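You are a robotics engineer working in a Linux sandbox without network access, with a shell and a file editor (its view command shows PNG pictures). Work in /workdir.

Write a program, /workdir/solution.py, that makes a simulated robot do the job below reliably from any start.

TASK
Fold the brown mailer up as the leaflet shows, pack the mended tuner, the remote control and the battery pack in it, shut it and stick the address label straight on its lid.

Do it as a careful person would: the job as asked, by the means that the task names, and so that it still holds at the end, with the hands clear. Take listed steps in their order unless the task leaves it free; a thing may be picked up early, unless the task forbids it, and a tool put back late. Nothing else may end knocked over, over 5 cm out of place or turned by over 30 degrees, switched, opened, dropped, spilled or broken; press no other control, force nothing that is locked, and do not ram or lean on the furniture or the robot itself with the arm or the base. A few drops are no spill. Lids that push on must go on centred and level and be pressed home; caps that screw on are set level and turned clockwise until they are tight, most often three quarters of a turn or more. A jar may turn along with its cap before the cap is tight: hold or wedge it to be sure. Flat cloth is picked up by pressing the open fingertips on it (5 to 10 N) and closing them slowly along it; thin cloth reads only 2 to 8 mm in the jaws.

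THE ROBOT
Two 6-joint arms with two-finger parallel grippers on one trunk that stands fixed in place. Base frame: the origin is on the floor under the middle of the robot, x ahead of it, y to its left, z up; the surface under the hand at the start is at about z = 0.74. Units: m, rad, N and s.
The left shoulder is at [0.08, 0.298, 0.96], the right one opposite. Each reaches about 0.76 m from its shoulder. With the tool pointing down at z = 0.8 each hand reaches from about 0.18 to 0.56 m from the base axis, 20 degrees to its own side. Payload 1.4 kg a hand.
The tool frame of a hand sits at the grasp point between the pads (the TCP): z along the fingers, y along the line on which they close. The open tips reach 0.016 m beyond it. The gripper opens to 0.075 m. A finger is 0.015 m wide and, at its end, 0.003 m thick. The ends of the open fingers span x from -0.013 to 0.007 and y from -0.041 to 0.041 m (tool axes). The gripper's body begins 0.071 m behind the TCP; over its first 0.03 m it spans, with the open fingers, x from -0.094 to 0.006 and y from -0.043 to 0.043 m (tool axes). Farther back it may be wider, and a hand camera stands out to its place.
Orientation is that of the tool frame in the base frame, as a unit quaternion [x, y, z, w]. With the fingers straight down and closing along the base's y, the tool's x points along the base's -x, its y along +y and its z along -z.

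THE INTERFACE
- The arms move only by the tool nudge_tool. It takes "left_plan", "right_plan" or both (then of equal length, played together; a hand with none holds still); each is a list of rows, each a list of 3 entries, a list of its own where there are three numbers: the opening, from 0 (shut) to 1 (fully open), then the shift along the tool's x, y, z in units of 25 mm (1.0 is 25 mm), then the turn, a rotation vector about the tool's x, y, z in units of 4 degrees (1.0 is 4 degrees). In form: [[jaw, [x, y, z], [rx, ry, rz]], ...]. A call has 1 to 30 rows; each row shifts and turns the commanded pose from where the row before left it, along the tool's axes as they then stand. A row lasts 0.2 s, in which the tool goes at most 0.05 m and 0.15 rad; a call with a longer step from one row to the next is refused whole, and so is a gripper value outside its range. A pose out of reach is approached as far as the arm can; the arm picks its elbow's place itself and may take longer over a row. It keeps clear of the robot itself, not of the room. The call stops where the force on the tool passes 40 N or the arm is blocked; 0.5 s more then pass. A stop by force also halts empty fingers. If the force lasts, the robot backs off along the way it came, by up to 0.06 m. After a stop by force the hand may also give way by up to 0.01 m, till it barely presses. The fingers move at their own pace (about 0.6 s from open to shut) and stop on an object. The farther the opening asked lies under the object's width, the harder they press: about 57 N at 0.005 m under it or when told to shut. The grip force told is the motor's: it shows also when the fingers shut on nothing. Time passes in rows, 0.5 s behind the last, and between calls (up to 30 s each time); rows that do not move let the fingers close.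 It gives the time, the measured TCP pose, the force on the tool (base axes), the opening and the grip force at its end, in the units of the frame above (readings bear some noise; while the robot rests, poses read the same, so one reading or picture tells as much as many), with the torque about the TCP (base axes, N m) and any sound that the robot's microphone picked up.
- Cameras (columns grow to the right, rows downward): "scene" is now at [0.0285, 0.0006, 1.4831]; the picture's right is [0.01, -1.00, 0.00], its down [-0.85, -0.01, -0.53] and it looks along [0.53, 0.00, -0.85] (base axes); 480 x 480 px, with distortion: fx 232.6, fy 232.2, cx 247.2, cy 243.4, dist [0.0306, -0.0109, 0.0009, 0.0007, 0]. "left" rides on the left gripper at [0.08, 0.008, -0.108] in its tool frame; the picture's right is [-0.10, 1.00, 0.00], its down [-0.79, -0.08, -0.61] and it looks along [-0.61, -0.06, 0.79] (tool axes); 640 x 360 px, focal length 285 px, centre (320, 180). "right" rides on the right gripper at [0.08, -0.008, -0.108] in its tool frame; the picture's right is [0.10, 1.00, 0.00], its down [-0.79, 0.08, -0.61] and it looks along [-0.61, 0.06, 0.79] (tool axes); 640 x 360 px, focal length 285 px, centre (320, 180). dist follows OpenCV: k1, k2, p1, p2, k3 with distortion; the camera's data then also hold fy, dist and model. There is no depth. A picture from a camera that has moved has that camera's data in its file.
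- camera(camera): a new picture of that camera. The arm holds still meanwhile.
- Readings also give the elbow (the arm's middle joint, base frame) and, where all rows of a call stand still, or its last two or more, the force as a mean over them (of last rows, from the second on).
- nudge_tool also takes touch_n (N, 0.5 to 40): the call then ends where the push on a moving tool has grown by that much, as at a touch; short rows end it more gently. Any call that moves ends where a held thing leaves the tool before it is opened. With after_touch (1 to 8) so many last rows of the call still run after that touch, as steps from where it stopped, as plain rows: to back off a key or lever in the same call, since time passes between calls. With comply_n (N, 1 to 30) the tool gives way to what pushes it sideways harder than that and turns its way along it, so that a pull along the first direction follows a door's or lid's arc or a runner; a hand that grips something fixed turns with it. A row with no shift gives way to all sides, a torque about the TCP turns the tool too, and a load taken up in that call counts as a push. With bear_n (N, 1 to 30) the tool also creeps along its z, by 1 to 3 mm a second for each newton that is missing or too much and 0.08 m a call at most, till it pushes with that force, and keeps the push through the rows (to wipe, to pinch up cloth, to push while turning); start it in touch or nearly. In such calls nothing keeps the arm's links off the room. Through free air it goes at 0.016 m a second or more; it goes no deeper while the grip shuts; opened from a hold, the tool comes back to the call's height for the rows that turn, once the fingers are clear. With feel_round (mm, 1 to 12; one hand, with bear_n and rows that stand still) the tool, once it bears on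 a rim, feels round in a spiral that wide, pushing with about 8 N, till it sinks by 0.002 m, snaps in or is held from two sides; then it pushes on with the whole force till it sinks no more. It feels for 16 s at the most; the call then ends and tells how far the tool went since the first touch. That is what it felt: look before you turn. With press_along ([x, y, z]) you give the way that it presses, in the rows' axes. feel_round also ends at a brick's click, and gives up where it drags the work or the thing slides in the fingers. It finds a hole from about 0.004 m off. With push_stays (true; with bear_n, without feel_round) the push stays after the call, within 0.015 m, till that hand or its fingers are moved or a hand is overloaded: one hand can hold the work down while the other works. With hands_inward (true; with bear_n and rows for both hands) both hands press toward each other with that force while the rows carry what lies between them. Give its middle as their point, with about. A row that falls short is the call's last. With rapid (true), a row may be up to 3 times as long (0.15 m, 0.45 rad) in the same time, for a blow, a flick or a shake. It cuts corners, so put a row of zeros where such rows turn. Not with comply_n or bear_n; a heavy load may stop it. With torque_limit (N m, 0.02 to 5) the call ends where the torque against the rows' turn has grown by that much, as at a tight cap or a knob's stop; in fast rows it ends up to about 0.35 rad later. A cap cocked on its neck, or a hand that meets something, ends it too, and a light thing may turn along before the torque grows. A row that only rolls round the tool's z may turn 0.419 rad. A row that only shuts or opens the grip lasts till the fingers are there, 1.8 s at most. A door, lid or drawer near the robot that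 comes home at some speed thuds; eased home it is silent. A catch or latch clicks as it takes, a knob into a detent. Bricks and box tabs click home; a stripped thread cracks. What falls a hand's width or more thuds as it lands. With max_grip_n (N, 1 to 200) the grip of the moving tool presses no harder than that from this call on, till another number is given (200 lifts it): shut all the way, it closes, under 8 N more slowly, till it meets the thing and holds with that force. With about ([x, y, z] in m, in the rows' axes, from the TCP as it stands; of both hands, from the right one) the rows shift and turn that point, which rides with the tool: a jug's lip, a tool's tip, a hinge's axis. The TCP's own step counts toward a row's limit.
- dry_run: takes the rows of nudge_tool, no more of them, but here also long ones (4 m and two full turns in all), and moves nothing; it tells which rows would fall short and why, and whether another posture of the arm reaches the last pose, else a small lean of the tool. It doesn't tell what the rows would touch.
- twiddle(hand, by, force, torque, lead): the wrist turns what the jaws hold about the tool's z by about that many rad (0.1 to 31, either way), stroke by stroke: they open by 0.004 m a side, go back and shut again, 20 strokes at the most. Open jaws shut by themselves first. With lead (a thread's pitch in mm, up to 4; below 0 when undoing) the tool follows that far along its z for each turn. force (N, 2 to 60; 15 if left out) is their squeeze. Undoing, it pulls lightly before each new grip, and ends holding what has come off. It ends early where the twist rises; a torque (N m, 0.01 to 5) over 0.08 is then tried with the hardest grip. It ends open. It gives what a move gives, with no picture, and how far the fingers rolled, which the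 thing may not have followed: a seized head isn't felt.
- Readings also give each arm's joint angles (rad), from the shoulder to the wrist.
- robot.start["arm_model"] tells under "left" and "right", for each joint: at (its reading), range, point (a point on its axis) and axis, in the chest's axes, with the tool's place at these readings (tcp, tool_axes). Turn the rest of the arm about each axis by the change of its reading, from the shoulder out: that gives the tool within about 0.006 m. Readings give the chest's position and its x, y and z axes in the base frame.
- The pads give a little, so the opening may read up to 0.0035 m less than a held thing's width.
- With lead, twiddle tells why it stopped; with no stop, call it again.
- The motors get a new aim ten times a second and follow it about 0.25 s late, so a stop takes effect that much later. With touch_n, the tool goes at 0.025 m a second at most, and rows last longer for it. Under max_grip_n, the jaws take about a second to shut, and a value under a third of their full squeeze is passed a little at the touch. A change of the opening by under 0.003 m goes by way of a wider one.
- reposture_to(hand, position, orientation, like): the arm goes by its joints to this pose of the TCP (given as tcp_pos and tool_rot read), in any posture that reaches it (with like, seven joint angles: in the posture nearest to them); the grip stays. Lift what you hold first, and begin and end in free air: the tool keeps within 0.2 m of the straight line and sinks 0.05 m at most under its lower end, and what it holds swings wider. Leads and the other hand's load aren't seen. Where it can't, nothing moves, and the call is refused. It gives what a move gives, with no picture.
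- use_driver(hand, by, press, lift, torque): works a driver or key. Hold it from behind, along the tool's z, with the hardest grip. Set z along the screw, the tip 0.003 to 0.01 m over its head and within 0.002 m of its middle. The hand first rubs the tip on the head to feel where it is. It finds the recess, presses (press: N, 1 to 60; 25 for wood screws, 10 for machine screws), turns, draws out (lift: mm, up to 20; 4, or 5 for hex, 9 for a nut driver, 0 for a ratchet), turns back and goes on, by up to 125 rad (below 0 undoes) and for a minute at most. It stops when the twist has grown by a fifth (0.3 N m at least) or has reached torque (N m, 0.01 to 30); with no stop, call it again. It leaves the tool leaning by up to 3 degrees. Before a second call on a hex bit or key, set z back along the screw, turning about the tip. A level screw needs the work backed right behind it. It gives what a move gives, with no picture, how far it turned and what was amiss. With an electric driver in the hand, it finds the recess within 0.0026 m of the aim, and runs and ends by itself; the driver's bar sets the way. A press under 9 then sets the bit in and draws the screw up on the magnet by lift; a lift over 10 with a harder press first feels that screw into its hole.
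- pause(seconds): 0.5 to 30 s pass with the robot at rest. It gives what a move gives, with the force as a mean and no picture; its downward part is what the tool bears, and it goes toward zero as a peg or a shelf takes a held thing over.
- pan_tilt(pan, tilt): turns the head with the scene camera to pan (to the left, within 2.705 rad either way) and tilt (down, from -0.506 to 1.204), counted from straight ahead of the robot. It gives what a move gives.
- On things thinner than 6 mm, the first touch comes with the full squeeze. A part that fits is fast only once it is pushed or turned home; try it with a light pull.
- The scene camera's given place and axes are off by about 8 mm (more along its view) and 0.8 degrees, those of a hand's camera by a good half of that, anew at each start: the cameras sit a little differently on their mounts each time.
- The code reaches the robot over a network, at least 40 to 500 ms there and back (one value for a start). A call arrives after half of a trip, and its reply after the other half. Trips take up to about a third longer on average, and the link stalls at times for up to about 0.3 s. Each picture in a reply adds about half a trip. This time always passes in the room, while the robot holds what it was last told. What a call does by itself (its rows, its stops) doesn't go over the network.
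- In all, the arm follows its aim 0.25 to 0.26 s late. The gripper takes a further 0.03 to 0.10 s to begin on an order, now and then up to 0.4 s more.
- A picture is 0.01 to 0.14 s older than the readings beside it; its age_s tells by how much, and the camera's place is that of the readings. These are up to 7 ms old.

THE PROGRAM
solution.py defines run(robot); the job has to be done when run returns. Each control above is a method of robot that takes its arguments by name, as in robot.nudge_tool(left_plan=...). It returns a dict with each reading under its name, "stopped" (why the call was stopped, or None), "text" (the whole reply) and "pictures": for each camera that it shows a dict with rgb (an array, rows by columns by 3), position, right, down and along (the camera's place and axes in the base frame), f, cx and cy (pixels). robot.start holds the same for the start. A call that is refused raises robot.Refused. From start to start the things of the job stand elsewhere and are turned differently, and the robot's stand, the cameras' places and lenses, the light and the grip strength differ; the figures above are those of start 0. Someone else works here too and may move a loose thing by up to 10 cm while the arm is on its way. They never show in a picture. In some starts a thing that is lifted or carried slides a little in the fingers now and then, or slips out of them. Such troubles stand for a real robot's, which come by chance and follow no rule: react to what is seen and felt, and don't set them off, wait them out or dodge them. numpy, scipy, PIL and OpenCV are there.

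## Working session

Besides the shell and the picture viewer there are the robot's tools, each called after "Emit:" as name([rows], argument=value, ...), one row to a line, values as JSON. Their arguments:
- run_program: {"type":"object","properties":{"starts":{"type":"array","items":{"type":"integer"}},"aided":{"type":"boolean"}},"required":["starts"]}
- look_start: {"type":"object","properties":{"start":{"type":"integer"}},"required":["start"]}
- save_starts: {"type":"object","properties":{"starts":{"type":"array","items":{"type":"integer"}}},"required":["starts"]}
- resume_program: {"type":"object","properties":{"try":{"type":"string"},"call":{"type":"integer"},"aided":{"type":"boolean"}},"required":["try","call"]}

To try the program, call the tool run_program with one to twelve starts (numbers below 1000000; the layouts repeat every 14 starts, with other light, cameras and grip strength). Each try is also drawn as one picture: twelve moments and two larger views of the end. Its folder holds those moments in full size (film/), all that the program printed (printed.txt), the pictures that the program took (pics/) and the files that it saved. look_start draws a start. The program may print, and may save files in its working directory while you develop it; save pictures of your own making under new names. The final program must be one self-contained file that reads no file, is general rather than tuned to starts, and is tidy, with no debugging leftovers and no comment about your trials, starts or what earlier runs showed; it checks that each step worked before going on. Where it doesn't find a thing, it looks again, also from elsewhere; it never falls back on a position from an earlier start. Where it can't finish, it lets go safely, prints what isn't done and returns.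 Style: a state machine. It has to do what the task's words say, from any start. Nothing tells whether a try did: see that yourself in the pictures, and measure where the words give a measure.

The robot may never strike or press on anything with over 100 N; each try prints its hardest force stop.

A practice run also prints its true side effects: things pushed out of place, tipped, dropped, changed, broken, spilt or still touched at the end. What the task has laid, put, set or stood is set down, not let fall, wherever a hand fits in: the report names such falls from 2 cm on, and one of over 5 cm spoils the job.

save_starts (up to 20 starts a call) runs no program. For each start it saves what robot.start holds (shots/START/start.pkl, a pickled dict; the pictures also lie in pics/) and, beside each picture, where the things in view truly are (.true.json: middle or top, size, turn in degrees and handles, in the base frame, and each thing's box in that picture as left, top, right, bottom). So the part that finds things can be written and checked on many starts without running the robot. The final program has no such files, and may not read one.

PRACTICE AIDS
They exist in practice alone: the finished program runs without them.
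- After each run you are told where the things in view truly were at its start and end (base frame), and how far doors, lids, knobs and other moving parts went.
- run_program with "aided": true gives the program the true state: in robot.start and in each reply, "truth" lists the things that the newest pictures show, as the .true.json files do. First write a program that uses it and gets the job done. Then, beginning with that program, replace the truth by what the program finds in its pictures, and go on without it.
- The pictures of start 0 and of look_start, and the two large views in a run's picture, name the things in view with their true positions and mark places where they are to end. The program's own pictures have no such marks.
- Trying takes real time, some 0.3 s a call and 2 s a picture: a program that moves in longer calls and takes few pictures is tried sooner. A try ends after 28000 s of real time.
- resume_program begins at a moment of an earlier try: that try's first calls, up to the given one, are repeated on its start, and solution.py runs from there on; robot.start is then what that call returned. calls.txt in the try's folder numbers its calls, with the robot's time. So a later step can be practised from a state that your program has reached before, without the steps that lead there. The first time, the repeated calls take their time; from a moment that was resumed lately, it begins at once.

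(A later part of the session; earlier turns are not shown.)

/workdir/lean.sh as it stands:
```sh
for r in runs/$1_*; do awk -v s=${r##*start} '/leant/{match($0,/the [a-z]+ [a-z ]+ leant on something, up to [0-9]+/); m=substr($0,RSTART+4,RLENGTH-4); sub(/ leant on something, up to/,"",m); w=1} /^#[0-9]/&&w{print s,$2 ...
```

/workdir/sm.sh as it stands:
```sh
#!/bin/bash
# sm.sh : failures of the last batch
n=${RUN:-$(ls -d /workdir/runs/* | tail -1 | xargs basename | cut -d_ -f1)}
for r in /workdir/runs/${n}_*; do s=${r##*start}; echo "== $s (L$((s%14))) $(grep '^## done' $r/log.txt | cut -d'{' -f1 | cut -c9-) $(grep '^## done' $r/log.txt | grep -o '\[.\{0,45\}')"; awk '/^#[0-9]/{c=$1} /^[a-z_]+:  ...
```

Emit:
run_program(starts=[56,57,58,59,61,62,63,64,65,66,68,69], aided=true)

```text
start 56: the program ran to its end; ended at 999 s after 666 calls; force stops 0; side effects: none; picture: runs/105_start56/film.png
truly, at the start (base frame, m): brown mailer middle [0.385, 0.107, 0.741], turned -63.0 degrees; mended tuner middle [0.776, 0.331, 0.749], turned -32.0 degrees; brown mailer inside top [0.389, 0.109, 0.743], turned -63.0 degrees; remote control middle [0.377, 0.381, 0.748], turned -113.0 degrees; battery pack middle [0.595, 0.392, 0.748], turned 91.0 degrees; address label middle [0.394, -0.341, 0.815], turned -92.0 degrees; brown mailer left inner wall middle [0.287, 0.303, 0.741], turned to 0.0 degrees (shut 90.0, open 0.0); brown mailer left wall top middle [0.304, 0.268, 0.741], turned to 0.0 degrees (shut 90.0, open 0.0); brown mailer left outer wall middle [0.322, 0.232, 0.741], turned to 0.0 degrees (shut 90.0, open 0.0); brown mailer right front ear middle [0.355, -0.053, 0.741], turned to -0.0 degrees (shut 90.0, open 0.0); brown mailer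 front wall middle [0.296, 0.062, 0.741], turned to 0.0 degrees (shut 90.0, open 0.0); brown mailer left front ear middle [0.239, 0.177, 0.741], turned to -0.0 degrees (shut 90.0, open 0.0); brown mailer left back ear middle [0.416, 0.267, 0.741], turned to 0.0 degrees (shut 90.0, open 0.0); brown mailer right outer wall middle [0.449, -0.018, 0.741], turned to -0.0 degrees (shut 90.0, open 0.0); brown mailer right wall top middle [0.466, -0.053, 0.741], turned to 0.0 degrees (shut 90.0, open 0.0); brown mailer right inner wall middle [0.484, -0.088, 0.741], turned to 0.0 degrees (shut 90.0, open 0.0)
truly, at the end (base frame, m): address label middle [0.46, -0.075, 0.814], turned -73.0 degrees; label feeder middle [0.42, -0.349, 0.777], turned -86.0 degrees; folded grey t-shirt middle [0.459, 0.611, 0.769], turned -89.0 degrees; folded grey t-shirt middle [0.476, 0.616, 0.749], turned -91.0 degrees; brown mailer right front ear middle [0.455, -0.166, 0.779], turned to 89.5 degrees (shut 90.0, open 0.0); brown mailer right wall top middle [0.491, -0.154, 0.815], turned to 86.7 degrees (shut 90.0, open 0.0); brown mailer right outer wall middle [0.492, -0.157, 0.778], turned to 89.6 degrees (shut 90.0, open 0.0); brown mailer right inner wall middle [0.49, -0.15, 0.779], turned to 92.7 degrees (shut 90.0, open 0.0); brown mailer right lid wing middle [0.489, -0.14, 0.785], turned to 103.0 degrees (shut 90.0, open 0.0); brown mailer front wall middle [0.396, -0.08, 0.778], turned to 84.4 degrees (shut 90.0, open 0.0); brown mailer tuck flap middle [0.402, -0.078, 0.777], turned to 87.1 degrees (shut 90.0, open 0.0); green t-shirt middle [0.629, -0.355, 0.762], its own corners (two of the hem, then the upper outer ends) [[0.696, -0.297, 0.746], [0.612, -0.377, 0.742],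 [0.589, -0.19, 0.741], [0.75, -0.264, 0.741]], the middle of its top edge [0.647, -0.221, 0.748], 21% lying open
truly, parts that move: brown mailer left inner wall turns from 90 (shut) to 0 (open) degrees: 0 at the start, -0.3 to 110.7 on the way, 90.1 at the end; brown mailer left wall top turns from 90 (shut) to 0 (open) degrees: 0 at the start, 0 to 99.2 on the way, 89.3 at the end; brown mailer left outer wall turns from 90 (shut) to 0 (open) degrees: 0 at the start, -0.1 to 90.4 on the way, 89.6 at the end; brown mailer right front ear turns from 90 (shut) to 0 (open) degrees: -0 at the start, -0 to 172 on the way, 89.5 at the end; brown mailer front wall turns from 90 (shut) to 0 (open) degrees: 0 at the start, 0 to 92.1 on the way, 84.4 at the end; brown mailer left front ear turns from 90 (shut) to 0 (open) degrees: -0 at the start, -0 to 172 on the way, 89.6 at the end; brown mailer left back ear turns from 90 (shut) to 0 (open) degrees: 0 at the start, -5.1 to 172 on the way, 89.6 at the end; brown mailer right outer wall turns from 90 (shut) to 0 (open) degrees: -0 at the start, -0.4 to 90.8 on the way, 89.6 at the end

start 57: the program ran to its end; ended at 407 s after 243 calls; force stops 0; side effects: none; picture: runs/105_start57/film.png
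truly, at the start (base frame, m): brown mailer middle [0.36, 0.023, 0.741], turned -110.0 degrees; mended tuner middle [0.29, 0.265, 0.749], turned -13.0 degrees; brown mailer inside top [0.364, 0.022, 0.743], turned -110.0 degrees; remote control middle [0.442, 0.327, 0.748], turned -100.0 degrees; battery pack middle [0.659, 0.235, 0.748], turned 19.0 degrees; address label middle [0.321, -0.304, 0.815], turned -121.0 degrees; brown mailer right front ear middle [0.222, -0.063, 0.741], turned to -0.0 degrees (shut 90.0, open 0.0); brown mailer right outer wall middle [0.312, -0.108, 0.741], turned to 0.0 degrees (shut 90.0, open 0.0); brown mailer right wall top middle [0.298, -0.145, 0.741], turned to 0.0 degrees (shut 90.0, open 0.0); brown mailer left front ear middle [0.313, 0.178, 0.741], turned to -0.0 degrees (shut 90.0, open 0.0); brown mailer left inner wall middle [0.437, 0.228, 0.741], turned to 0.0 degrees (shut 90.0, open 0.0); brown mailer left wall top middle [0.423, 0.192, 0.741], turned to 0.0 degrees (shut 90.0, open 0.0); brown mailer right inner wall middle [0.284, -0.182, 0.741], turned to 0.0 degrees (shut 90.0, open 0.0); brown mailer front wall middle [0.267, 0.058, 0.741], turned to 0.0 degrees (shut 90.0, open 0.0); brown mailer left outer wall middle [0.409, 0.154, 0.741], turned to -0.0 degrees (shut 90.0, open 0.0); brown mailer right back ear middle [0.408, -0.132, 0.741], turned to 0.0 degrees (shut 90.0, open 0.0)
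truly, at the end (base frame, m): brown mailer middle [0.36, 0.023, 0.741], turned -110.0 degrees; mended tuner middle [0.29, 0.265, 0.749], turned -13.0 degrees; brown mailer inside top [0.364, 0.022, 0.743], turned -110.0 degrees; remote control middle [0.442, 0.327, 0.748], turned -100.0 degrees; battery pack middle [0.659, 0.235, 0.748], turned 19.0 degrees; address label middle [0.321, -0.304, 0.815], turned -121.0 degrees; label feeder middle [0.35, -0.321, 0.777], turned -121.0 degrees; folded grey t-shirt middle [0.459, 0.561, 0.769], turned -89.0 degrees; folded grey t-shirt middle [0.476, 0.566, 0.749], turned -91.0 degrees; brown mailer left front ear middle [0.313, 0.178, 0.741], turned to -0.0 degrees (shut 90.0, open 0.0); brown mailer right inner wall middle [0.284, -0.182, 0.741], turned to 0.0 degrees (shut 90.0, open 0.0); brown mailer left inner wall middle [0.437, 0.228, 0.741], turned to 0.0 degrees (shut 90.0, open 0.0); brown mailer left wall top middle [0.423, 0.192, 0.741], turned to 0.0 degrees (shut 90.0, open 0.0); brown mailer right wall top middle [0.298, -0.145, 0.741], turned to 0.0 degrees (shut 90.0, open 0.0); brown mailer left outer wall middle [0.409, 0.154, 0.741], turned to -0.0 degrees (shut 90.0, open 0.0); brown mailer right outer wall middle [0.312, -0.108, 0.741], turned to 0.0 degrees (shut 90.0, open 0.0)
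truly, parts that move: brown mailer right front ear turns from 90 (shut) to 0 (open) degrees: -0 at the start, -0 to -0 on the way, -0 at the end; brown mailer right outer wall turns from 90 (shut) to 0 (open) degrees: 0 at the start, 0 to 0 on the way, 0 at the end; brown mailer right wall top turns from 90 (shut) to 0 (open) degrees: 0 at the start, 0 to 0 on the way, 0 at the end; brown mailer left front ear turns from 90 (shut) to 0 (open) degrees: -0 at the start, -0 to -0 on the way, -0 at the end; brown mailer left inner wall turns from 90 (shut) to 0 (open) degrees: 0 at the start, 0 to 0 on the way, 0 at the end; brown mailer left wall top turns from 90 (shut) to 0 (open) degrees: 0 at the start, 0 to 0 on the way, 0 at the end; brown mailer right inner wall turns from 90 (shut) to 0 (open) degrees: 0 at the start, 0 to 0 on the way, 0 at the end; brown mailer front wall turns from 90 (shut) to 0 (open) degrees: 0 at the start, 0 to 0 on the way, 0 at the end

start 58: the program ran to its end; ended at 1109 s after 662 calls; force stops 0; side effects: none; picture: runs/105_start58/film.png
truly, at the start (base frame, m): brown mailer middle [0.424, -0.03, 0.741], turned -92.0 degrees; mended tuner middle [0.594, 0.285, 0.749], turned -173.0 degrees; brown mailer inside top [0.428, -0.03, 0.743], turned -92.0 degrees; remote control middle [0.351, 0.251, 0.748], turned -22.0 degrees; battery pack middle [0.74, 0.183, 0.748], turned 116.0 degrees; address label middle [0.368, -0.364, 0.815], turned -98.0 degrees; brown mailer right front ear middle [0.321, -0.156, 0.741], turned to -0.0 degrees (shut 90.0, open 0.0); brown mailer front wall middle [0.324, -0.027, 0.741], turned to 0.0 degrees (shut 90.0, open 0.0); brown mailer right outer wall middle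 [0.42, -0.17, 0.741], turned to -0.0 degrees (shut 90.0, open 0.0); brown mailer right wall top middle [0.419, -0.21, 0.741], turned to 0.0 degrees (shut 90.0, open 0.0); brown mailer left front ear middle [0.329, 0.102, 0.741], turned to -0.0 degrees (shut 90.0, open 0.0); brown mailer right inner wall middle [0.418, -0.249, 0.741], turned to 0.0 degrees (shut 90.0, open 0.0); brown mailer left wall top middle [0.43, 0.15, 0.741], turned to 0.0 degrees (shut 90.0, open 0.0); brown mailer left outer wall middle [0.429, 0.11, 0.741], turned to 0.0 degrees (shut 90.0, open 0.0); brown mailer left inner wall middle [0.431, 0.189, 0.741], turned to 0.0 degrees (shut 90.0, open 0.0); brown mailer right back ear middle [0.52, -0.162, 0.741], turned to 0.0 degrees (shut 90.0, open 0.0)
truly, at the end (base frame, m): address label middle [0.449, -0.079, 0.814], turned -65.0 degrees; label feeder middle [0.401, -0.368, 0.777], turned -98.0 degrees; folded grey t-shirt middle [0.509, 0.511, 0.769], turned -89.0 degrees; folded grey t-shirt middle [0.526, 0.516, 0.749], turned -91.0 degrees; brown mailer right front ear middle [0.448, -0.169, 0.779], turned to 89.5 degrees (shut 90.0, open 0.0); brown mailer right wall top middle [0.483, -0.153, 0.815], turned to 87.1 degrees (shut 90.0, open 0.0); brown mailer right outer wall middle [0.484, -0.156, 0.778], turned to 89.6 degrees (shut 90.0, open 0.0); brown mailer right inner wall middle [0.481, -0.149, 0.779], turned to 92.3 degrees (shut 90.0, open 0.0); brown mailer right lid wing middle [0.477, -0.139, 0.785], turned to 103.0 degrees (shut 90.0, open 0.0); brown mailer front wall middle [0.379, -0.091, 0.778], turned to 84.4 degrees (shut 90.0, open 0.0); brown mailer tuck flap middle [0.384, -0.088, 0.777], turned to 88.4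 degrees (shut 90.0, open 0.0); brown mailer lid middle [0.44, -0.062, 0.812], turned to 91.1 degrees (shut 90.0, open 0.0)
truly, parts that move: brown mailer right front ear turns from 90 (shut) to 0 (open) degrees: -0 at the start, -0 to 172 on the way, 89.5 at the end; brown mailer front wall turns from 90 (shut) to 0 (open) degrees: 0 at the start, -1 to 91.5 on the way, 84.4 at the end; brown mailer right outer wall turns from 90 (shut) to 0 (open) degrees: -0 at the start, -0.4 to 90.6 on the way, 89.6 at the end; brown mailer right wall top turns from 90 (shut) to 0 (open) degrees: 0 at the start, -0.2 to 92.2 on the way, 87.1 at the end; brown mailer left front ear turns from 90 (shut) to 0 (open) degrees: -0 at the start, -0 to 172 on the way, 89.6 at the end; brown mailer right inner wall turns from 90 (shut) to 0 (open) degrees: 0 at the start, -0.3 to 111 on the way, 92.3 at the end; brown mailer left wall top turns from 90 (shut) to 0 (open) degrees: 0 at the start, -0.2 to 99.7 on the way, 89.8 at the end; brown mailer left outer wall turns from 90 (shut) to 0 (open) degrees: 0 at the start, -0.1 to 90.4 on the way, 89.6 at the end

start 59: the program ran to its end; ended at 1029 s after 649 calls; force stops 0; side effects: none; picture: runs/105_start59/film.png
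truly, at the start (base frame, m): brown mailer middle [0.349, -0.102, 0.742], turned -105.0 degrees; mended tuner middle [0.548, 0.152, 0.749], turned 28.0 degrees; brown mailer inside top [0.353, -0.103, 0.743], turned -105.0 degrees; remote control middle [0.367, 0.258, 0.748], turned -90.0 degrees; battery pack middle [0.278, 0.143, 0.748], turned 127.0 degrees; address label middle [0.328, -0.455, 0.815], turned -108.0 degrees; folded grey t-shirt middle [0.409, 0.461, 0.769], turned -89.0 degrees; brown mailer right outer wall middle [0.314, -0.237, 0.742], turned to -0.0 degrees (shut 90.0, open 0.0); folded grey t-shirt middle [0.426, 0.466, 0.749], turned -91.0 degrees; brown mailer right wall top middle [0.304, -0.276, 0.742], turned to 0.0 degrees (shut 90.0, open 0.0); brown mailer right back ear middle [0.412, -0.252, 0.742], turned to -0.0 degrees (shut 90.0, open 0.0); brown mailer right inner wall middle [0.294, -0.314, 0.742], turned to 0.0 degrees (shut 90.0, open 0.0); brown mailer right front ear middle [0.221, -0.201, 0.742], turned to -0.0 degrees (shut 90.0, open 0.0); brown mailer back wall middle [0.447, -0.128, 0.742], turned to 0.0 degrees (shut 90.0, open 0.0); brown mailer front wall middle [0.252, -0.077, 0.742], turned to -0.0 degrees (shut 90.0, open 0.0); brown mailer right lid wing middle [0.512, -0.268, 0.742], turned to 1.0 degrees (shut 90.0, open 0.0)
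truly, at the end (base frame, m): address label middle [0.465, -0.079, 0.814], turned -69.0 degrees; label feeder middle [0.36, -0.465, 0.777], turned -108.0 degrees; folded grey t-shirt middle [0.409, 0.461, 0.769], turned -89.0 degrees; folded grey t-shirt middle [0.426, 0.466, 0.749], turned -91.0 degrees; white button middle [0.337, 0.689, 0.755], turned -90.0 degrees; brown mailer right front ear middle [0.462, -0.164, 0.779], turned to 89.5 degrees (shut 90.0, open 0.0); brown mailer right wall top middle [0.498, -0.15, 0.815], turned to 87.4 degrees (shut 90.0, open 0.0); green t-shirt middle [0.578, -0.506, 0.763], its own corners (two of the hem, then the upper outer ends) [[0.646, -0.447, 0.746], [0.562, -0.527, 0.742], [0.536, -0.34, 0.741], [0.7, -0.414, 0.741]], the middle of its top edge [0.594, -0.371, 0.748], 21% lying open; black button middle [0.337, 0.731, 0.755], turned -90.0 degrees; range knob middle [0.445, 0.7, 0.76], turned -90.0 degrees; brown mailer right outer wall middle [0.499, -0.153, 0.778], turned to 89.6 degrees (shut 90.0, open 0.0); brown mailer right inner wall middle [0.497, -0.146, 0.779], turned to 92.0 degrees (shut 90.0, open 0.0); brown mailer right lid wing middle [0.494, -0.136, 0.785], turned to 102.7 degrees (shut 90.0, open 0.0); brown mailer front wall middle [0.398, -0.083, 0.778], turned to 84.6 degrees (shut 90.0, open 0.0); brown mailer tuck flap middle [0.403, -0.08, 0.777], turned to 88.1 degrees (shut 90.0, open 0.0)
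truly, parts that move: brown mailer right outer wall turns from 90 (shut) to 0 (open) degrees: -0 at the start, -0.3 to 90.4 on the way, 89.6 at the end; brown mailer right wall top turns from 90 (shut) to 0 (open) degrees: 0 at the start, -0.2 to 94 on the way, 87.4 at the end; brown mailer right back ear turns from 90 (shut) to 0 (open) degrees: -0 at the start, -5.4 to 170.5 on the way, 89.6 at the end; brown mailer right inner wall turns from 90 (shut) to 0 (open) degrees: 0 at the start, -0.4 to 111.3 on the way, 92 at the end; brown mailer right front ear turns from 90 (shut) to 0 (open) degrees: -0 at the start, -0 to 172 on the way, 89.5 at the end; brown mailer back wall turns from 90 (shut) to 0 (open) degrees: 0 at the start, 0 to 91.1 on the way, 90.7 at the end; brown mailer front wall turns from 90 (shut) to 0 (open) degrees: -0 at the start, -0 to 91 on the way, 84.6 at the end; brown mailer right lid wing turns from 90 (shut) to 0 (open) degrees: 1 at the start, -9.2 to 172 on the way, 102.7 at the end

start 61: the program ran to its end; ended at 1085 s after 701 calls; force stops 0; side effects: none; picture: runs/105_start61/film.png
truly, at the start (base frame, m): brown mailer middle [0.38, 0.065, 0.742], turned -75.0 degrees; mended tuner middle [0.549, 0.339, 0.749], turned -13.0 degrees; brown mailer inside top [0.384, 0.066, 0.743], turned -75.0 degrees; remote control middle [0.345, 0.345, 0.748], turned -88.0 degrees; battery pack middle [0.688, 0.306, 0.748], turned -116.0 degrees; address label middle [0.344, -0.385, 0.815], turned -93.0 degrees; brown mailer right front ear middle [0.318, -0.085, 0.742], turned to 0.0 degrees (shut 90.0, open 0.0); brown mailer front wall middle [0.283, 0.039, 0.741], turned to 0.0 degrees (shut 90.0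, open 0.0); brown mailer left wall top middle [0.334, 0.239, 0.742], turned to -0.0 degrees (shut 90.0, open 0.0); brown mailer left outer wall middle [0.344, 0.201, 0.742], turned to 0.1 degrees (shut 90.0, open 0.0); brown mailer left inner wall middle [0.323, 0.277, 0.742], turned to -0.0 degrees (shut 90.0, open 0.0); brown mailer right outer wall middle [0.417, -0.07, 0.742], turned to 0.0 degrees (shut 90.0, open 0.0); brown mailer left front ear middle [0.251, 0.164, 0.741], turned to -0.0 degrees (shut 90.0, open 0.0); brown mailer right wall top middle [0.427, -0.108, 0.742], turned to -0.0 degrees (shut 90.0, open 0.0); brown mailer left back ear middle [0.443, 0.216, 0.742], turned to 0.0 degrees (shut 90.0, open 0.0); brown mailer right inner wall middle [0.437, -0.146, 0.742], turned to -0.0 degrees (shut 90.0, open 0.0)
truly, at the end (base frame, m): address label middle [0.45, -0.071, 0.814], turned -77.0 degrees; label feeder middle [0.377, -0.387, 0.777], turned -93.0 degrees; folded grey t-shirt middle [0.459, 0.561, 0.769], turned -89.0 degrees; folded grey t-shirt middle [0.476, 0.566, 0.749], turned -91.0 degrees; brown mailer right front ear middle [0.446, -0.162, 0.779], turned to 89.5 degrees (shut 90.0, open 0.0); brown mailer right wall top middle [0.483, -0.151, 0.815], turned to 87.9 degrees (shut 90.0, open 0.0); brown mailer right outer wall middle [0.484, -0.154, 0.778], turned to 89.6 degrees (shut 90.0, open 0.0); brown mailer right inner wall middle [0.482, -0.147, 0.779], turned to 91.5 degrees (shut 90.0, open 0.0); brown mailer right lid wing middle [0.48, -0.137, 0.785], turned to 102.9 degrees (shut 90.0, open 0.0); brown mailer front wall middle [0.389, -0.075, 0.778], turned to 84.5 degrees (shut 90.0, open 0.0); green t-shirt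 middle [0.628, -0.406, 0.762], its own corners (two of the hem, then the upper outer ends) [[0.696, -0.347, 0.746], [0.612, -0.427, 0.742], [0.587, -0.241, 0.741], [0.75, -0.314, 0.741]], the middle of its top edge [0.644, -0.271, 0.748], 21% lying open; brown mailer tuck flap middle [0.395, -0.073, 0.777], turned to 88.4 degrees (shut 90.0, open 0.0)
truly, parts that move: brown mailer right front ear turns from 90 (shut) to 0 (open) degrees: 0 at the start, 0 to 172 on the way, 89.5 at the end; brown mailer front wall turns from 90 (shut) to 0 (open) degrees: 0 at the start, -0.8 to 91.8 on the way, 84.5 at the end; brown mailer left wall top turns from 90 (shut) to 0 (open) degrees: -0 at the start, -0.3 to 99 on the way, 90.2 at the end; brown mailer left outer wall turns from 90 (shut) to 0 (open) degrees: 0.1 at the start, -0.1 to 90.4 on the way, 89.6 at the end; brown mailer left inner wall turns from 90 (shut) to 0 (open) degrees: -0 at the start, -0.5 to 111.3 on the way, 89.1 at the end; brown mailer right outer wall turns from 90 (shut) to 0 (open) degrees: 0 at the start, -0.5 to 90.4 on the way, 89.6 at the end; brown mailer left front ear turns from 90 (shut) to 0 (open) degrees: -0 at the start, -0 to 172 on the way, 89.6 at the end; brown mailer right wall top turns from 90 (shut) to 0 (open) degrees: -0 at the start, -0 to 91.7 on the way, 87.9 at the end

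start 62: the program ran to its end; ended at 964 s after 668 calls; force stops 0; side effects: none; picture: runs/105_start62/film.png
truly, at the start (base frame, m): brown mailer middle [0.298, 0.048, 0.741], turned -74.0 degrees; mended tuner middle [0.492, 0.353, 0.749], turned -19.0 degrees; brown mailer inside top [0.302, 0.049, 0.743], turned -74.0 degrees; remote control middle [0.335, 0.376, 0.748], turned -68.0 degrees; battery pack middle [0.642, 0.268, 0.748], turned 142.0 degrees; address label middle [0.338, -0.325, 0.815], turned -104.0 degrees; brown mailer front wall middle [0.201, 0.02, 0.741], turned to 0.0 degrees (shut 90.0, open 0.0); brown mailer right front ear middle [0.238, -0.104, 0.741], turned to -0.0 degrees (shut 90.0, open 0.0); brown mailer right outer wall middle [0.337, -0.087, 0.741], turned to -0.0 degrees (shut 90.0, open 0.0); brown mailer right wall top middle [0.348, -0.125, 0.741], turned to 0.0 degrees (shut 90.0, open 0.0); brown mailer back wall middle [0.395, 0.075, 0.741], turned to -0.0 degrees (shut 90.0, open 0.0); brown mailer right back ear middle [0.429, -0.049, 0.741], turned to 0.0 degrees (shut 90.0, open 0.0); brown mailer left inner wall middle [0.237, 0.258, 0.741], turned to 0.0 degrees (shut 90.0, open 0.0); brown mailer right inner wall middle [0.358, -0.163, 0.741], turned to 0.0 degrees (shut 90.0, open 0.0); brown mailer left wall top middle [0.248, 0.22, 0.741], turned to 0.0 degrees (shut 90.0, open 0.0); brown mailer left outer wall middle [0.259, 0.182, 0.741], turned to 0.0 degrees (shut 90.0, open 0.0)
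truly, at the end (base frame, m): address label middle [0.465, -0.02, 0.814], turned -67.0 degrees; label feeder middle [0.37, -0.333, 0.777], turned -104.0 degrees; folded grey t-shirt middle [0.407, 0.611, 0.769], turned -89.0 degrees; folded grey t-shirt middle [0.425, 0.616, 0.749], turned -91.0 degrees; green t-shirt middle [0.578, -0.356, 0.763], its own corners (two of the hem, then the upper outer ends) [[0.646, -0.296, 0.746], [0.562, -0.377, 0.742], [0.535, -0.191, 0.741], [0.7, -0.264, 0.742]], the middle of its top edge [0.594, -0.22, 0.748], 21% lying open; brown mailer left wall top middle [0.418, 0.093, 0.815], turned to 89.0 degrees (shut 90.0, open 0.0); brown mailer left outer wall middle [0.417, 0.096, 0.778], turned to 89.6 degrees (shut 90.0, open 0.0); brown mailer right front ear middle [0.464, -0.106, 0.779], turned to 89.5 degrees (shut 90.0, open 0.0); brown mailer right wall top middle [0.499, -0.09, 0.815], turned to 86.3 degrees (shut 90.0, open 0.0)
truly, parts that move: brown mailer front wall turns from 90 (shut) to 0 (open) degrees: 0 at the start, -2.5 to 92.1 on the way, 84.3 at the end; brown mailer right front ear turns from 90 (shut) to 0 (open) degrees: -0 at the start, -0 to 172 on the way, 89.5 at the end; brown mailer right outer wall turns from 90 (shut) to 0 (open) degrees: -0 at the start, -0.2 to 90.4 on the way, 89.6 at the end; brown mailer right wall top turns from 90 (shut) to 0 (open) degrees: 0 at the start, 0 to 91.9 on the way, 86.3 at the end; brown mailer back wall turns from 90 (shut) to 0 (open) degrees: -0 at the start, -0 to 91.1 on the way, 90.7 at the end; brown mailer right back ear turns from 90 (shut) to 0 (open) degrees: 0 at the start, -5.9 to 169.2 on the way, 89.6 at the end; brown mailer left inner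 wall turns from 90 (shut) to 0 (open) degrees: 0 at the start, -0.1 to 110.8 on the way, 90.4 at the end; brown mailer right inner wall turns from 90 (shut) to 0 (open) degrees: 0 at the start, 0 to 111.2 on the way, 93.1 at the end

start 63: the program ran to its end; ended at 1031 s after 694 calls; force stops 0; side effects: none; picture: runs/105_start63/film.png
truly, at the start (base frame, m): brown mailer middle [0.339, -0.079, 0.741], turned -87.0 degrees; mended tuner middle [0.462, 0.175, 0.749], turned 24.0 degrees; brown mailer inside top [0.343, -0.079, 0.743], turned -87.0 degrees; remote control middle [0.224, 0.223, 0.748], turned -91.0 degrees; battery pack middle [0.563, 0.225, 0.748], turned -43.0 degrees; address label middle [0.284, -0.462, 0.815], turned -100.0 degrees; brown mailer right outer wall middle [0.345, -0.219, 0.741], turned to -0.0 degrees (shut 90.0, open 0.0); brown mailer left wall top middle [0.33, 0.101, 0.741], turned to 0.0 degrees (shut 90.0, open 0.0); brown mailer left inner wall middle [0.329, 0.14, 0.741], turned to 0.0 degrees (shut 90.0, open 0.0); brown mailer right wall top middle [0.347, -0.259, 0.741], turned to 0.0 degrees (shut 90.0, open 0.0); brown mailer left outer wall middle [0.332, 0.061, 0.741], turned to 0.0 degrees (shut 90.0, open 0.0); brown mailer right back ear middle [0.443, -0.203, 0.741], turned to 0.0 degrees (shut 90.0, open 0.0); brown mailer right front ear middle [0.245, -0.212, 0.741], turned to -0.0 degrees (shut 90.0, open 0.0); brown mailer right inner wall middle [0.348, -0.298, 0.741], turned to 0.0 degrees (shut 90.0, open 0.0); brown mailer left front ear middle [0.234, 0.045, 0.741], turned to -0.0 degrees (shut 90.0, open 0.0); brown mailer left back ear middle [0.432, 0.054,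 0.741], turned to 0.0 degrees (shut 90.0, open 0.0)
truly, at the end (base frame, m): address label middle [0.453, -0.084, 0.814], turned -74.0 degrees; label feeder middle [0.317, -0.468, 0.777], turned -100.0 degrees; folded grey t-shirt middle [0.357, 0.463, 0.769], turned -87.0 degrees; folded grey t-shirt middle [0.376, 0.468, 0.749], turned -91.0 degrees; green t-shirt middle [0.528, -0.506, 0.763], its own corners (two of the hem, then the upper outer ends) [[0.596, -0.447, 0.746], [0.512, -0.527, 0.742], [0.485, -0.341, 0.741], [0.65, -0.414, 0.742]], the middle of its top edge [0.544, -0.371, 0.748], 21% lying open; white button middle [0.287, 0.689, 0.755], turned -90.0 degrees; brown mailer right front ear middle [0.446, -0.166, 0.779], turned to 89.5 degrees (shut 90.0, open 0.0); brown mailer right wall top middle [0.483, -0.155, 0.815], turned to 87.4 degrees (shut 90.0, open 0.0); black socket collar middle [0.34, 0.705, 0.753], turned -90.0 degrees; brown mailer right outer wall middle [0.484, -0.158, 0.778], turned to 89.6 degrees (shut 90.0, open 0.0); brown mailer right inner wall middle [0.482, -0.151, 0.779], turned to 92.0 degrees (shut 90.0, open 0.0); brown mailer right lid wing middle [0.48, -0.141, 0.785], turned to 103.0 degrees (shut 90.0, open 0.0); brown mailer front wall middle [0.389, -0.078, 0.778], turned to 84.5 degrees (shut 90.0, open 0.0); display block middle [0.457, 0.71, 0.755], turned -90.0 degrees; brown mailer tuck flap middle [0.395, -0.076, 0.777], turned to 88.1 degrees (shut 90.0, open 0.0); parts board middle [0.375, 0.755, 0.75], turned -90.0 degrees
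truly, parts that move: brown mailer right outer wall turns from 90 (shut) to 0 (open) degrees: -0 at the start, -0.3 to 90.4 on the way, 89.6 at the end; brown mailer left wall top turns from 90 (shut) to 0 (open) degrees: 0 at the start, -0.1 to 98.9 on the way, 90.4 at the end; brown mailer left inner wall turns from 90 (shut) to 0 (open) degrees: 0 at the start, -0.1 to 106.5 on the way, 89 at the end; brown mailer right wall top turns from 90 (shut) to 0 (open) degrees: 0 at the start, -0.1 to 92.3 on the way, 87.4 at the end; brown mailer left outer wall turns from 90 (shut) to 0 (open) degrees: 0 at the start, -0.1 to 90.4 on the way, 89.6 at the end; brown mailer right back ear turns from 90 (shut) to 0 (open) degrees: 0 at the start, -4.9 to 169.8 on the way, 89.6 at the end; brown mailer right front ear turns from 90 (shut) to 0 (open) degrees: -0 at the start, -0 to 172 on the way, 89.5 at the end; brown mailer right inner wall turns from 90 (shut) to 0 (open) degrees: 0 at the start, -0.4 to 109.2 on the way, 92 at the end

start 64: the program ran to its end; ended at 1149 s after 709 calls; force stops 0; side effects: none; picture: runs/105_start64/film.png
truly, at the start (base frame, m): brown mailer middle [0.266, -0.03, 0.741], turned -121.0 degrees; mended tuner middle [0.439, 0.241, 0.749], turned -176.0 degrees; brown mailer inside top [0.269, -0.032, 0.743], turned -121.0 degrees; remote control middle [0.244, 0.238, 0.748], turned -72.0 degrees; battery pack middle [0.496, 0.155, 0.748], turned 26.0 degrees; address label middle [0.265, -0.473, 0.815], turned -90.0 degrees; brown mailer left front ear middle [0.246, 0.132, 0.741], turned to -0.0 degrees (shut 90.0, open 0.0); brown mailer left wall top middle [0.358, 0.125, 0.741], turned to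 0.0 degrees (shut 90.0, open 0.0); brown mailer left outer wall middle [0.337, 0.09, 0.741], turned to -0.0 degrees (shut 90.0, open 0.0); brown mailer left inner wall middle [0.378, 0.158, 0.741], turned to 0.0 degrees (shut 90.0, open 0.0); brown mailer right back ear middle [0.285, -0.191, 0.741], turned to 0.0 degrees (shut 90.0, open 0.0); brown mailer back wall middle [0.352, -0.081, 0.741], turned to -0.0 degrees (shut 90.0, open 0.0); brown mailer right outer wall middle [0.194, -0.15, 0.741], turned to -0.0 degrees (shut 90.0, open 0.0); brown mailer right lid wing middle [0.376, -0.235, 0.741], turned to 0.0 degrees (shut 90.0, open 0.0); brown mailer right wall top middle [0.174, -0.184, 0.741], turned to 0.0 degrees (shut 90.0, open 0.0); brown mailer lid middle [0.437, -0.132, 0.741], turned to -0.0 degrees (shut 90.0, open 0.0)
truly, at the end (base frame, m): battery pack middle [0.459, -0.093, 0.751], turned 15.0 degrees; address label middle [0.441, -0.069, 0.821], turned -75.0 degrees; label feeder middle [0.298, -0.473, 0.777], turned -90.0 degrees; folded grey t-shirt middle [0.358, 0.459, 0.769], turned -88.0 degrees; folded grey t-shirt middle [0.376, 0.465, 0.749], turned -91.0 degrees; green t-shirt middle [0.528, -0.506, 0.763], its own corners (two of the hem, then the upper outer ends) [[0.596, -0.446, 0.746], [0.512, -0.527, 0.742], [0.485, -0.341, 0.741], [0.65, -0.414, 0.742]], the middle of its top edge [0.544, -0.371, 0.748], 21% lying open; white button middle [0.287, 0.689, 0.755], turned -90.0 degrees; brown mailer right front ear middle [0.411, -0.153, 0.779], turned to 89.5 degrees (shut 90.0, open 0.0); brown mailer right wall top middle [0.449, -0.143, 0.815], turned to 86.4 degrees (shut 90.0, open 0.0); black socket collar middle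 [0.34, 0.705, 0.753], turned -90.0 degrees; brown mailer right outer wall middle [0.449, -0.146, 0.778], turned to 89.6 degrees (shut 90.0, open 0.0); brown mailer right inner wall middle [0.448, -0.139, 0.779], turned to 93.0 degrees (shut 90.0, open 0.0); brown mailer right lid wing middle [0.45, -0.127, 0.793], turned to 102.9 degrees (shut 90.0, open 0.0); black button middle [0.287, 0.731, 0.755], turned -90.0 degrees; brown mailer tuck flap middle [0.366, -0.061, 0.793], turned to 86.9 degrees (shut 90.0, open 0.0); display block middle [0.457, 0.71, 0.755], turned -90.0 degrees
truly, parts that move: brown mailer left front ear turns from 90 (shut) to 0 (open) degrees: -0 at the start, -0 to 172 on the way, 89.5 at the end; brown mailer left wall top turns from 90 (shut) to 0 (open) degrees: 0 at the start, 0 to 98.5 on the way, 89.5 at the end; brown mailer left outer wall turns from 90 (shut) to 0 (open) degrees: -0 at the start, -0.1 to 90.4 on the way, 89.6 at the end; brown mailer left inner wall turns from 90 (shut) to 0 (open) degrees: 0 at the start, 0 to 110.7 on the way, 89.8 at the end; brown mailer right back ear turns from 90 (shut) to 0 (open) degrees: 0 at the start, -5.4 to 170.6 on the way, 89.6 at the end; brown mailer back wall turns from 90 (shut) to 0 (open) degrees: -0 at the start, -0 to 92.5 on the way, 84.5 at the end; brown mailer right outer wall turns from 90 (shut) to 0 (open) degrees: -0 at the start, -0.5 to 90.4 on the way, 89.6 at the end; brown mailer right lid wing turns from 90 (shut) to 0 (open) degrees: 0 at the start, -7.8 to 172 on the way, 102.9 at the end

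start 65: the program ran to its end; ended at 1106 s after 711 calls; force stops 0; side effects: none; picture: runs/105_start65/film.png
truly, at the start (base frame, m): brown mailer middle [0.355, 0.123, 0.741], turned -97.0 degrees; mended tuner middle [0.639, 0.32, 0.749], turned -2.0 degrees; brown mailer inside top [0.359, 0.123, 0.743], turned -97.0 degrees; remote control middle [0.323, 0.42, 0.748], turned -74.0 degrees; battery pack middle [0.601, 0.417, 0.748], turned -97.0 degrees; address label middle [0.317, -0.223, 0.815], turned -112.0 degrees; brown mailer right front ear middle [0.24, 0.008, 0.741], turned to -0.0 degrees (shut 90.0, open 0.0); brown mailer right outer wall middle [0.337, -0.016, 0.741], turned to 0.0 degrees (shut 90.0, open 0.0); brown mailer right wall top middle [0.332, -0.055, 0.741], turned to 0.0 degrees (shut 90.0, open 0.0); brown mailer left inner wall middle [0.383, 0.341, 0.741], turned to 0.0 degrees (shut 90.0, open 0.0); brown mailer right inner wall middle [0.327, -0.094, 0.741], turned to 0.0 degrees (shut 90.0, open 0.0); brown mailer left wall top middle [0.378, 0.302, 0.741], turned to 0.0 degrees (shut 90.0, open 0.0); brown mailer front wall middle [0.255, 0.136, 0.741], turned to 0.0 degrees (shut 90.0, open 0.0); brown mailer left outer wall middle [0.373, 0.262, 0.741], turned to -0.0 degrees (shut 90.0, open 0.0); brown mailer left front ear middle [0.273, 0.264, 0.741], turned to -0.0 degrees (shut 90.0, open 0.0); brown mailer right back ear middle [0.437, -0.017, 0.741], turned to 0.0 degrees (shut 90.0, open 0.0)
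truly, at the end (base frame, m): brown mailer middle [0.46, -0.004, 0.741], turned -66.0 degrees; address label middle [0.463, -0.025, 0.814], turned -65.0 degrees; label feeder middle [0.347, -0.235, 0.777], turned -112.0 degrees; folded grey t-shirt middle [0.458, 0.661, 0.769], turned -89.0 degrees; folded grey t-shirt middle [0.475, 0.666, 0.749], turned -91.0 degrees; brown mailer left wall top middle [0.419, 0.087, 0.815], turned to 89.4 degrees (shut 90.0, open 0.0); brown mailer left outer wall middle [0.418, 0.09, 0.778], turned to 89.6 degrees (shut 90.0, open 0.0); brown mailer right front ear middle [0.466, -0.111, 0.779], turned to 89.5 degrees (shut 90.0, open 0.0); brown mailer left lid wing middle [0.423, 0.081, 0.785], turned to 89.2 degrees (shut 90.0, open 0.0); brown mailer right wall top middle [0.501, -0.095, 0.815], turned to 86.7 degrees (shut 90.0, open 0.0); green t-shirt middle [0.628, -0.306, 0.763], its own corners (two of the hem, then the upper outer ends) [[0.696, -0.246, 0.746], [0.612, -0.327, 0.742], [0.585, -0.141, 0.741], [0.75, -0.214, 0.742]], the middle of its top edge [0.644, -0.17, 0.748], 21% lying open
truly, parts that move: brown mailer right front ear turns from 90 (shut) to 0 (open) degrees: -0 at the start, -0 to 172 on the way, 89.5 at the end; brown mailer right outer wall turns from 90 (shut) to 0 (open) degrees: 0 at the start, -0.4 to 90.4 on the way, 89.6 at the end; brown mailer right wall top turns from 90 (shut) to 0 (open) degrees: 0 at the start, -0.2 to 91.1 on the way, 86.7 at the end; brown mailer left inner wall turns from 90 (shut) to 0 (open) degrees: 0 at the start, -0.6 to 111.6 on the way, 90 at the end; brown mailer right inner wall turns from 90 (shut) to 0 (open) degrees: 0 at the start, -0.4 to 111.7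 on the way, 92.7 at the end; brown mailer left wall top turns from 90 (shut) to 0 (open) degrees: 0 at the start, 0 to 91 on the way, 89.4 at the end; brown mailer front wall turns from 90 (shut) to 0 (open) degrees: 0 at the start, -2 to 92.1 on the way, 84.4 at the end; brown mailer left outer wall turns from 90 (shut) to 0 (open) degrees: -0 at the start, -0.3 to 90.3 on the way, 89.6 at the end

start 66: the program ran to its end; ended at 1103 s after 720 calls; force stops 0; side effects: none; picture: runs/105_start66/film.png
truly, at the start (base frame, m): brown mailer middle [0.368, 0.023, 0.741], turned -72.0 degrees; mended tuner middle [0.511, 0.296, 0.749], turned -34.0 degrees; brown mailer inside top [0.372, 0.024, 0.743], turned -72.0 degrees; remote control middle [0.314, 0.327, 0.748], turned 59.0 degrees; battery pack middle [0.631, 0.276, 0.748], turned -116.0 degrees; address label middle [0.297, -0.359, 0.815], turned -102.0 degrees; brown mailer front wall middle [0.273, -0.008, 0.741], turned to 0.0 degrees (shut 90.0, open 0.0); brown mailer right front ear middle [0.314, -0.13, 0.741], turned to -0.0 degrees (shut 90.0, open 0.0); brown mailer left inner wall middle [0.301, 0.231, 0.741], turned to 0.0 degrees (shut 90.0, open 0.0); brown mailer left wall top middle [0.313, 0.194, 0.741], turned to 0.0 degrees (shut 90.0, open 0.0); brown mailer left back ear middle [0.423, 0.176, 0.741], turned to 0.0 degrees (shut 90.0, open 0.0); brown mailer left outer wall middle [0.325, 0.156, 0.741], turned to 0.0 degrees (shut 90.0, open 0.0); brown mailer right outer wall middle [0.412, -0.11, 0.741], turned to -0.0 degrees (shut 90.0, open 0.0); brown mailer right wall top middle [0.424, -0.148, 0.741], turned to 0.0 degrees (shut 90.0, open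 0.0); brown mailer left lid wing middle [0.521, 0.198, 0.741], turned to 0.0 degrees (shut 90.0, open 0.0); brown mailer left front ear middle [0.234, 0.115, 0.741], turned to -0.0 degrees (shut 90.0, open 0.0)
truly, at the end (base frame, m): address label middle [0.46, -0.076, 0.814], turned -75.0 degrees; label feeder middle [0.329, -0.366, 0.777], turned -102.0 degrees; folded grey t-shirt middle [0.408, 0.561, 0.769], turned -89.0 degrees; folded grey t-shirt middle [0.426, 0.566, 0.749], turned -91.0 degrees; brown mailer right front ear middle [0.447, -0.161, 0.779], turned to 89.5 degrees (shut 90.0, open 0.0); brown mailer right wall top middle [0.484, -0.15, 0.815], turned to 87.0 degrees (shut 90.0, open 0.0); green t-shirt middle [0.578, -0.406, 0.763], its own corners (two of the hem, then the upper outer ends) [[0.646, -0.347, 0.746], [0.562, -0.427, 0.742], [0.535, -0.241, 0.741], [0.7, -0.314, 0.742]], the middle of its top edge [0.594, -0.271, 0.748], 21% lying open; brown mailer right outer wall middle [0.485, -0.153, 0.778], turned to 89.6 degrees (shut 90.0, open 0.0); brown mailer right inner wall middle [0.483, -0.146, 0.779], turned to 92.4 degrees (shut 90.0, open 0.0); brown mailer right lid wing middle [0.482, -0.136, 0.785], turned to 102.7 degrees (shut 90.0, open 0.0); brown mailer front wall middle [0.391, -0.072, 0.778], turned to 84.5 degrees (shut 90.0, open 0.0); brown mailer tuck flap middle [0.397, -0.071, 0.777], turned to 88.0 degrees (shut 90.0, open 0.0)
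truly, parts that move: brown mailer front wall turns from 90 (shut) to 0 (open) degrees: 0 at the start, -1.5 to 91.9 on the way, 84.5 at the end; brown mailer right front ear turns from 90 (shut) to 0 (open) degrees: -0 at the start, -0 to 172 on the way, 89.5 at the end; brown mailer left inner wall turns from 90 (shut) to 0 (open) degrees: 0 at the start, 0 to 107.3 on the way, 89 at the end; brown mailer left wall top turns from 90 (shut) to 0 (open) degrees: 0 at the start, 0 to 99.1 on the way, 90.4 at the end; brown mailer left back ear turns from 90 (shut) to 0 (open) degrees: 0 at the start, -4.3 to 172 on the way, 89.6 at the end; brown mailer left outer wall turns from 90 (shut) to 0 (open) degrees: 0 at the start, 0 to 90.4 on the way, 89.6 at the end; brown mailer right outer wall turns from 90 (shut) to 0 (open) degrees: -0 at the start, -0.2 to 90.4 on the way, 89.6 at the end; brown mailer right wall top turns from 90 (shut) to 0 (open) degrees: 0 at the start, 0 to 92.9 on the way, 87 at the end

start 68: the program ran to its end; ended at 1071 s after 643 calls; force stops 0; side effects: none; picture: runs/105_start68/film.png
truly, at the start (base frame, m): brown mailer middle [0.362, -0.006, 0.741], turned -93.0 degrees; mended tuner middle [0.496, 0.294, 0.749], turned -1.0 degrees; brown mailer inside top [0.366, -0.006, 0.743], turned -93.0 degrees; remote control middle [0.332, 0.303, 0.748], turned -89.0 degrees; battery pack middle [0.663, 0.245, 0.748], turned -66.0 degrees; address label middle [0.357, -0.433, 0.815], turned -68.0 degrees; brown mailer left wall top middle [0.372, 0.174, 0.741], turned to 0.0 degrees (shut 90.0, open 0.0); brown mailer left inner wall middle [0.374, 0.213, 0.741], turned to 0.0 degrees (shut 90.0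, open 0.0); brown mailer left outer wall middle [0.37, 0.134, 0.741], turned to 0.0 degrees (shut 90.0, open 0.0); brown mailer left front ear middle [0.27, 0.129, 0.741], turned to -0.0 degrees (shut 90.0, open 0.0); brown mailer left back ear middle [0.468, 0.117, 0.741], turned to 0.0 degrees (shut 90.0, open 0.0); brown mailer front wall middle [0.262, 0.0, 0.741], turned to 0.0 degrees (shut 90.0, open 0.0); brown mailer right front ear middle [0.256, -0.129, 0.741], turned to -0.0 degrees (shut 90.0, open 0.0); brown mailer right outer wall middle [0.354, -0.145, 0.741], turned to 0.0 degrees (shut 90.0, open 0.0); brown mailer right wall top middle [0.352, -0.185, 0.741], turned to 0.0 degrees (shut 90.0, open 0.0); brown mailer back wall middle [0.462, -0.011, 0.741], turned to -0.0 degrees (shut 90.0, open 0.0)
truly, at the end (base frame, m): address label middle [0.457, -0.071, 0.814], turned -72.0 degrees; label feeder middle [0.388, -0.421, 0.777], turned -68.0 degrees; folded grey t-shirt middle [0.459, 0.511, 0.769], turned -89.0 degrees; folded grey t-shirt middle [0.476, 0.516, 0.749], turned -91.0 degrees; brown mailer right front ear middle [0.452, -0.162, 0.78], turned to 89.9 degrees (shut 90.0, open 0.0); brown mailer right wall top middle [0.489, -0.148, 0.815], turned to 81.3 degrees (shut 90.0, open 0.0); brown mailer right outer wall middle [0.49, -0.152, 0.778], turned to 89.7 degrees (shut 90.0, open 0.0); brown mailer right inner wall middle [0.488, -0.145, 0.78], turned to 98.1 degrees (shut 90.0, open 0.0); brown mailer right lid wing middle [0.485, -0.135, 0.785], turned to 103.0 degrees (shut 90.0, open 0.0); brown mailer front wall middle [0.391, -0.078, 0.778], turned to 83.7 degrees (shut 90.0, open 0.0); brown mailer tuck flap middle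 [0.397, -0.076, 0.777], turned to 87.9 degrees (shut 90.0, open 0.0); green t-shirt middle [0.628, -0.456, 0.763], its own corners (two of the hem, then the upper outer ends) [[0.696, -0.397, 0.746], [0.612, -0.477, 0.742], [0.585, -0.291, 0.741], [0.75, -0.364, 0.741]], the middle of its top edge [0.644, -0.321, 0.748], 21% lying open
truly, parts that move: brown mailer left wall top turns from 90 (shut) to 0 (open) degrees: 0 at the start, -1 to 81.2 on the way, 78 at the end; brown mailer left inner wall turns from 90 (shut) to 0 (open) degrees: 0 at the start, -0.8 to 119.4 on the way, 101.2 at the end; brown mailer left outer wall turns from 90 (shut) to 0 (open) degrees: 0 at the start, -0.1 to 90.4 on the way, 89.7 at the end; brown mailer left front ear turns from 90 (shut) to 0 (open) degrees: -0 at the start, -0 to 172 on the way, 89.7 at the end; brown mailer left back ear turns from 90 (shut) to 0 (open) degrees: 0 at the start, -5.3 to 168.9 on the way, 89.6 at the end; brown mailer front wall turns from 90 (shut) to 0 (open) degrees: 0 at the start, 0 to 92.1 on the way, 83.7 at the end; brown mailer right front ear turns from 90 (shut) to 0 (open) degrees: -0 at the start, -0 to 172 on the way, 89.9 at the end; brown mailer right outer wall turns from 90 (shut) to 0 (open) degrees: 0 at the start, -0.4 to 91.7 on the way, 89.7 at the end

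start 69: the program ran to its end; ended at 1067 s after 740 calls; force stops 0; side effects: none; picture: runs/105_start69/film.png
truly, at the start (base frame, m): brown mailer middle [0.338, 0.011, 0.741], turned -94.0 degrees; mended tuner middle [0.51, 0.327, 0.749], turned 35.0 degrees; brown mailer inside top [0.342, 0.011, 0.743], turned -94.0 degrees; remote control middle [0.3, 0.352, 0.748], turned -86.0 degrees; battery pack middle [0.236, 0.275, 0.748], turned -97.0 degrees; address label middle [0.253, -0.364, 0.815], turned -113.0 degrees; brown mailer left inner wall middle [0.354, 0.229, 0.742], turned to 0.0 degrees (shut 90.0, open 0.0); brown mailer front wall middle [0.238, 0.018, 0.741], turned to 0.0 degrees (shut 90.0, open 0.0); brown mailer right front ear middle [0.23, -0.11, 0.741], turned to 0.0 degrees (shut 90.0, open 0.0); brown mailer left wall top middle [0.351, 0.19, 0.742], turned to 0.0 degrees (shut 90.0, open 0.0); brown mailer right outer wall middle [0.328, -0.129, 0.741], turned to 0.0 degrees (shut 90.0, open 0.0); brown mailer left outer wall middle [0.348, 0.151, 0.741], turned to 0.0 degrees (shut 90.0, open 0.0); brown mailer left front ear middle [0.249, 0.147, 0.741], turned to 0.0 degrees (shut 90.0, open 0.0); brown mailer right wall top middle [0.325, -0.168, 0.742], turned to 0.0 degrees (shut 90.0, open 0.0); brown mailer back wall middle [0.439, 0.004, 0.741], turned to -0.0 degrees (shut 90.0, open 0.0); brown mailer right inner wall middle [0.322, -0.208, 0.742], turned to 0.0 degrees (shut 90.0, open 0.0)
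truly, at the end (base frame, m): address label middle [0.443, -0.071, 0.814], turned -71.0 degrees; label feeder middle [0.283, -0.377, 0.777], turned -113.0 degrees; folded grey t-shirt middle [0.408, 0.561, 0.769], turned -89.0 degrees; folded grey t-shirt middle [0.425, 0.566, 0.749], turned -91.0 degrees; brown mailer right front ear middle [0.426, -0.162, 0.779], turned to 89.5 degrees (shut 90.0, open 0.0); brown mailer right wall top middle [0.462, -0.149, 0.815], turned to 86.0 degrees (shut 90.0, open 0.0); green t-shirt middle [0.578, -0.406, 0.763], its own corners (two of the hem, then the upper outer ends) [[0.646, -0.346, 0.746], [0.562, -0.427, 0.742], [0.535, -0.241, 0.741], [0.7, -0.314, 0.742]], the middle of its top edge [0.594, -0.27, 0.748], 21% lying open; brown mailer right outer wall middle [0.463, -0.152, 0.778], turned to 89.6 degrees (shut 90.0, open 0.0); brown mailer right inner wall middle [0.461, -0.146, 0.779], turned to 93.5 degrees (shut 90.0, open 0.0); brown mailer right lid wing middle [0.458, -0.135, 0.785], turned to 103.1 degrees (shut 90.0, open 0.0); brown mailer front wall middle [0.366, -0.077, 0.778], turned to 84.4 degrees (shut 90.0, open 0.0); brown mailer tuck flap middle [0.371, -0.075, 0.777], turned to 88.4 degrees (shut 90.0, open 0.0); brown mailer lid middle [0.43, -0.054, 0.812], turned to 91.2 degrees (shut 90.0, open 0.0); brown mailer left wall top middle [0.397, 0.04, 0.815], turned to 89.5 degrees (shut 90.0, open 0.0)
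truly, parts that move: brown mailer left inner wall turns from 90 (shut) to 0 (open) degrees: 0 at the start, -0.3 to 110.9 on the way, 89.9 at the end; brown mailer front wall turns from 90 (shut) to 0 (open) degrees: 0 at the start, -0.2 to 92.1 on the way, 84.4 at the end; brown mailer right front ear turns from 90 (shut) to 0 (open) degrees: 0 at the start, 0 to 172 on the way, 89.5 at the end; brown mailer left wall top turns from 90 (shut) to 0 (open) degrees: 0 at the start, -0.1 to 99.1 on the way, 89.5 at the end; brown mailer right outer wall turns from 90 (shut) to 0 (open) degrees: 0 at the start, -0.3 to 90.4 on the way, 89.6 at the end; brown mailer left outer wall turns from 90 (shut) to 0 (open) degrees: 0 at the start, -0.1 to 90.4 on the way, 89.6 at the end; brown mailer left front ear turns from 90 (shut) to 0 (open) degrees: 0 at the start, 0 to 172 on the way, 89.6 at the end; brown mailer right wall top turns from 90 (shut) to 0 (open) degrees: 0 at the start, -0.4 to 92.6 on the way, 86 at the end
```

```bash
cd /workdir; bash sm.sh; bash lean.sh 105
```

```text
== 56 (L0) call 666 t 999 13:32:49  []
== 57 (L1) call 243 t 407 13:13:57  ['the mailer is not folded up', 'the mended tu
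   #42 survey: the hands' pictures of the mailer do not agree
   #90 survey: the hands' pictures of the mailer do not agree
   #138 survey: the hands' pictures of the mailer do not agree
   #187 survey: the hands' pictures of the mailer do not agree
   #237 survey: the hands' pictures of the mailer do not agree
== 58 (L2) call 662 t 1109 13:32:23  []
== 59 (L3) call 649 t 1029 13:31:57  []
== 61 (L5) call 701 t 1085 13:33:58  []
== 62 (L6) call 668 t 964 13:30:39  []
== 63 (L7) call 694 t 1031 13:32:15  []
== 64 (L8) call 709 t 1149 13:34:30  []
== 65 (L9) call 711 t 1106 13:33:12  []
   #57 make_room: the mended tuner slipped from the fingers
== 66 (L10) call 720 t 1103 13:32:48  []
   #131 take_wing: the wing does not stay bent
== 68 (L12) call 643 t 1071 13:32:41  []
== 69 (L13) call 740 t 1066 13:32:22  []
   #389 pack: the mended tuner slipped from the fingers
   #639 lay_label: the label is not in the fingers
```

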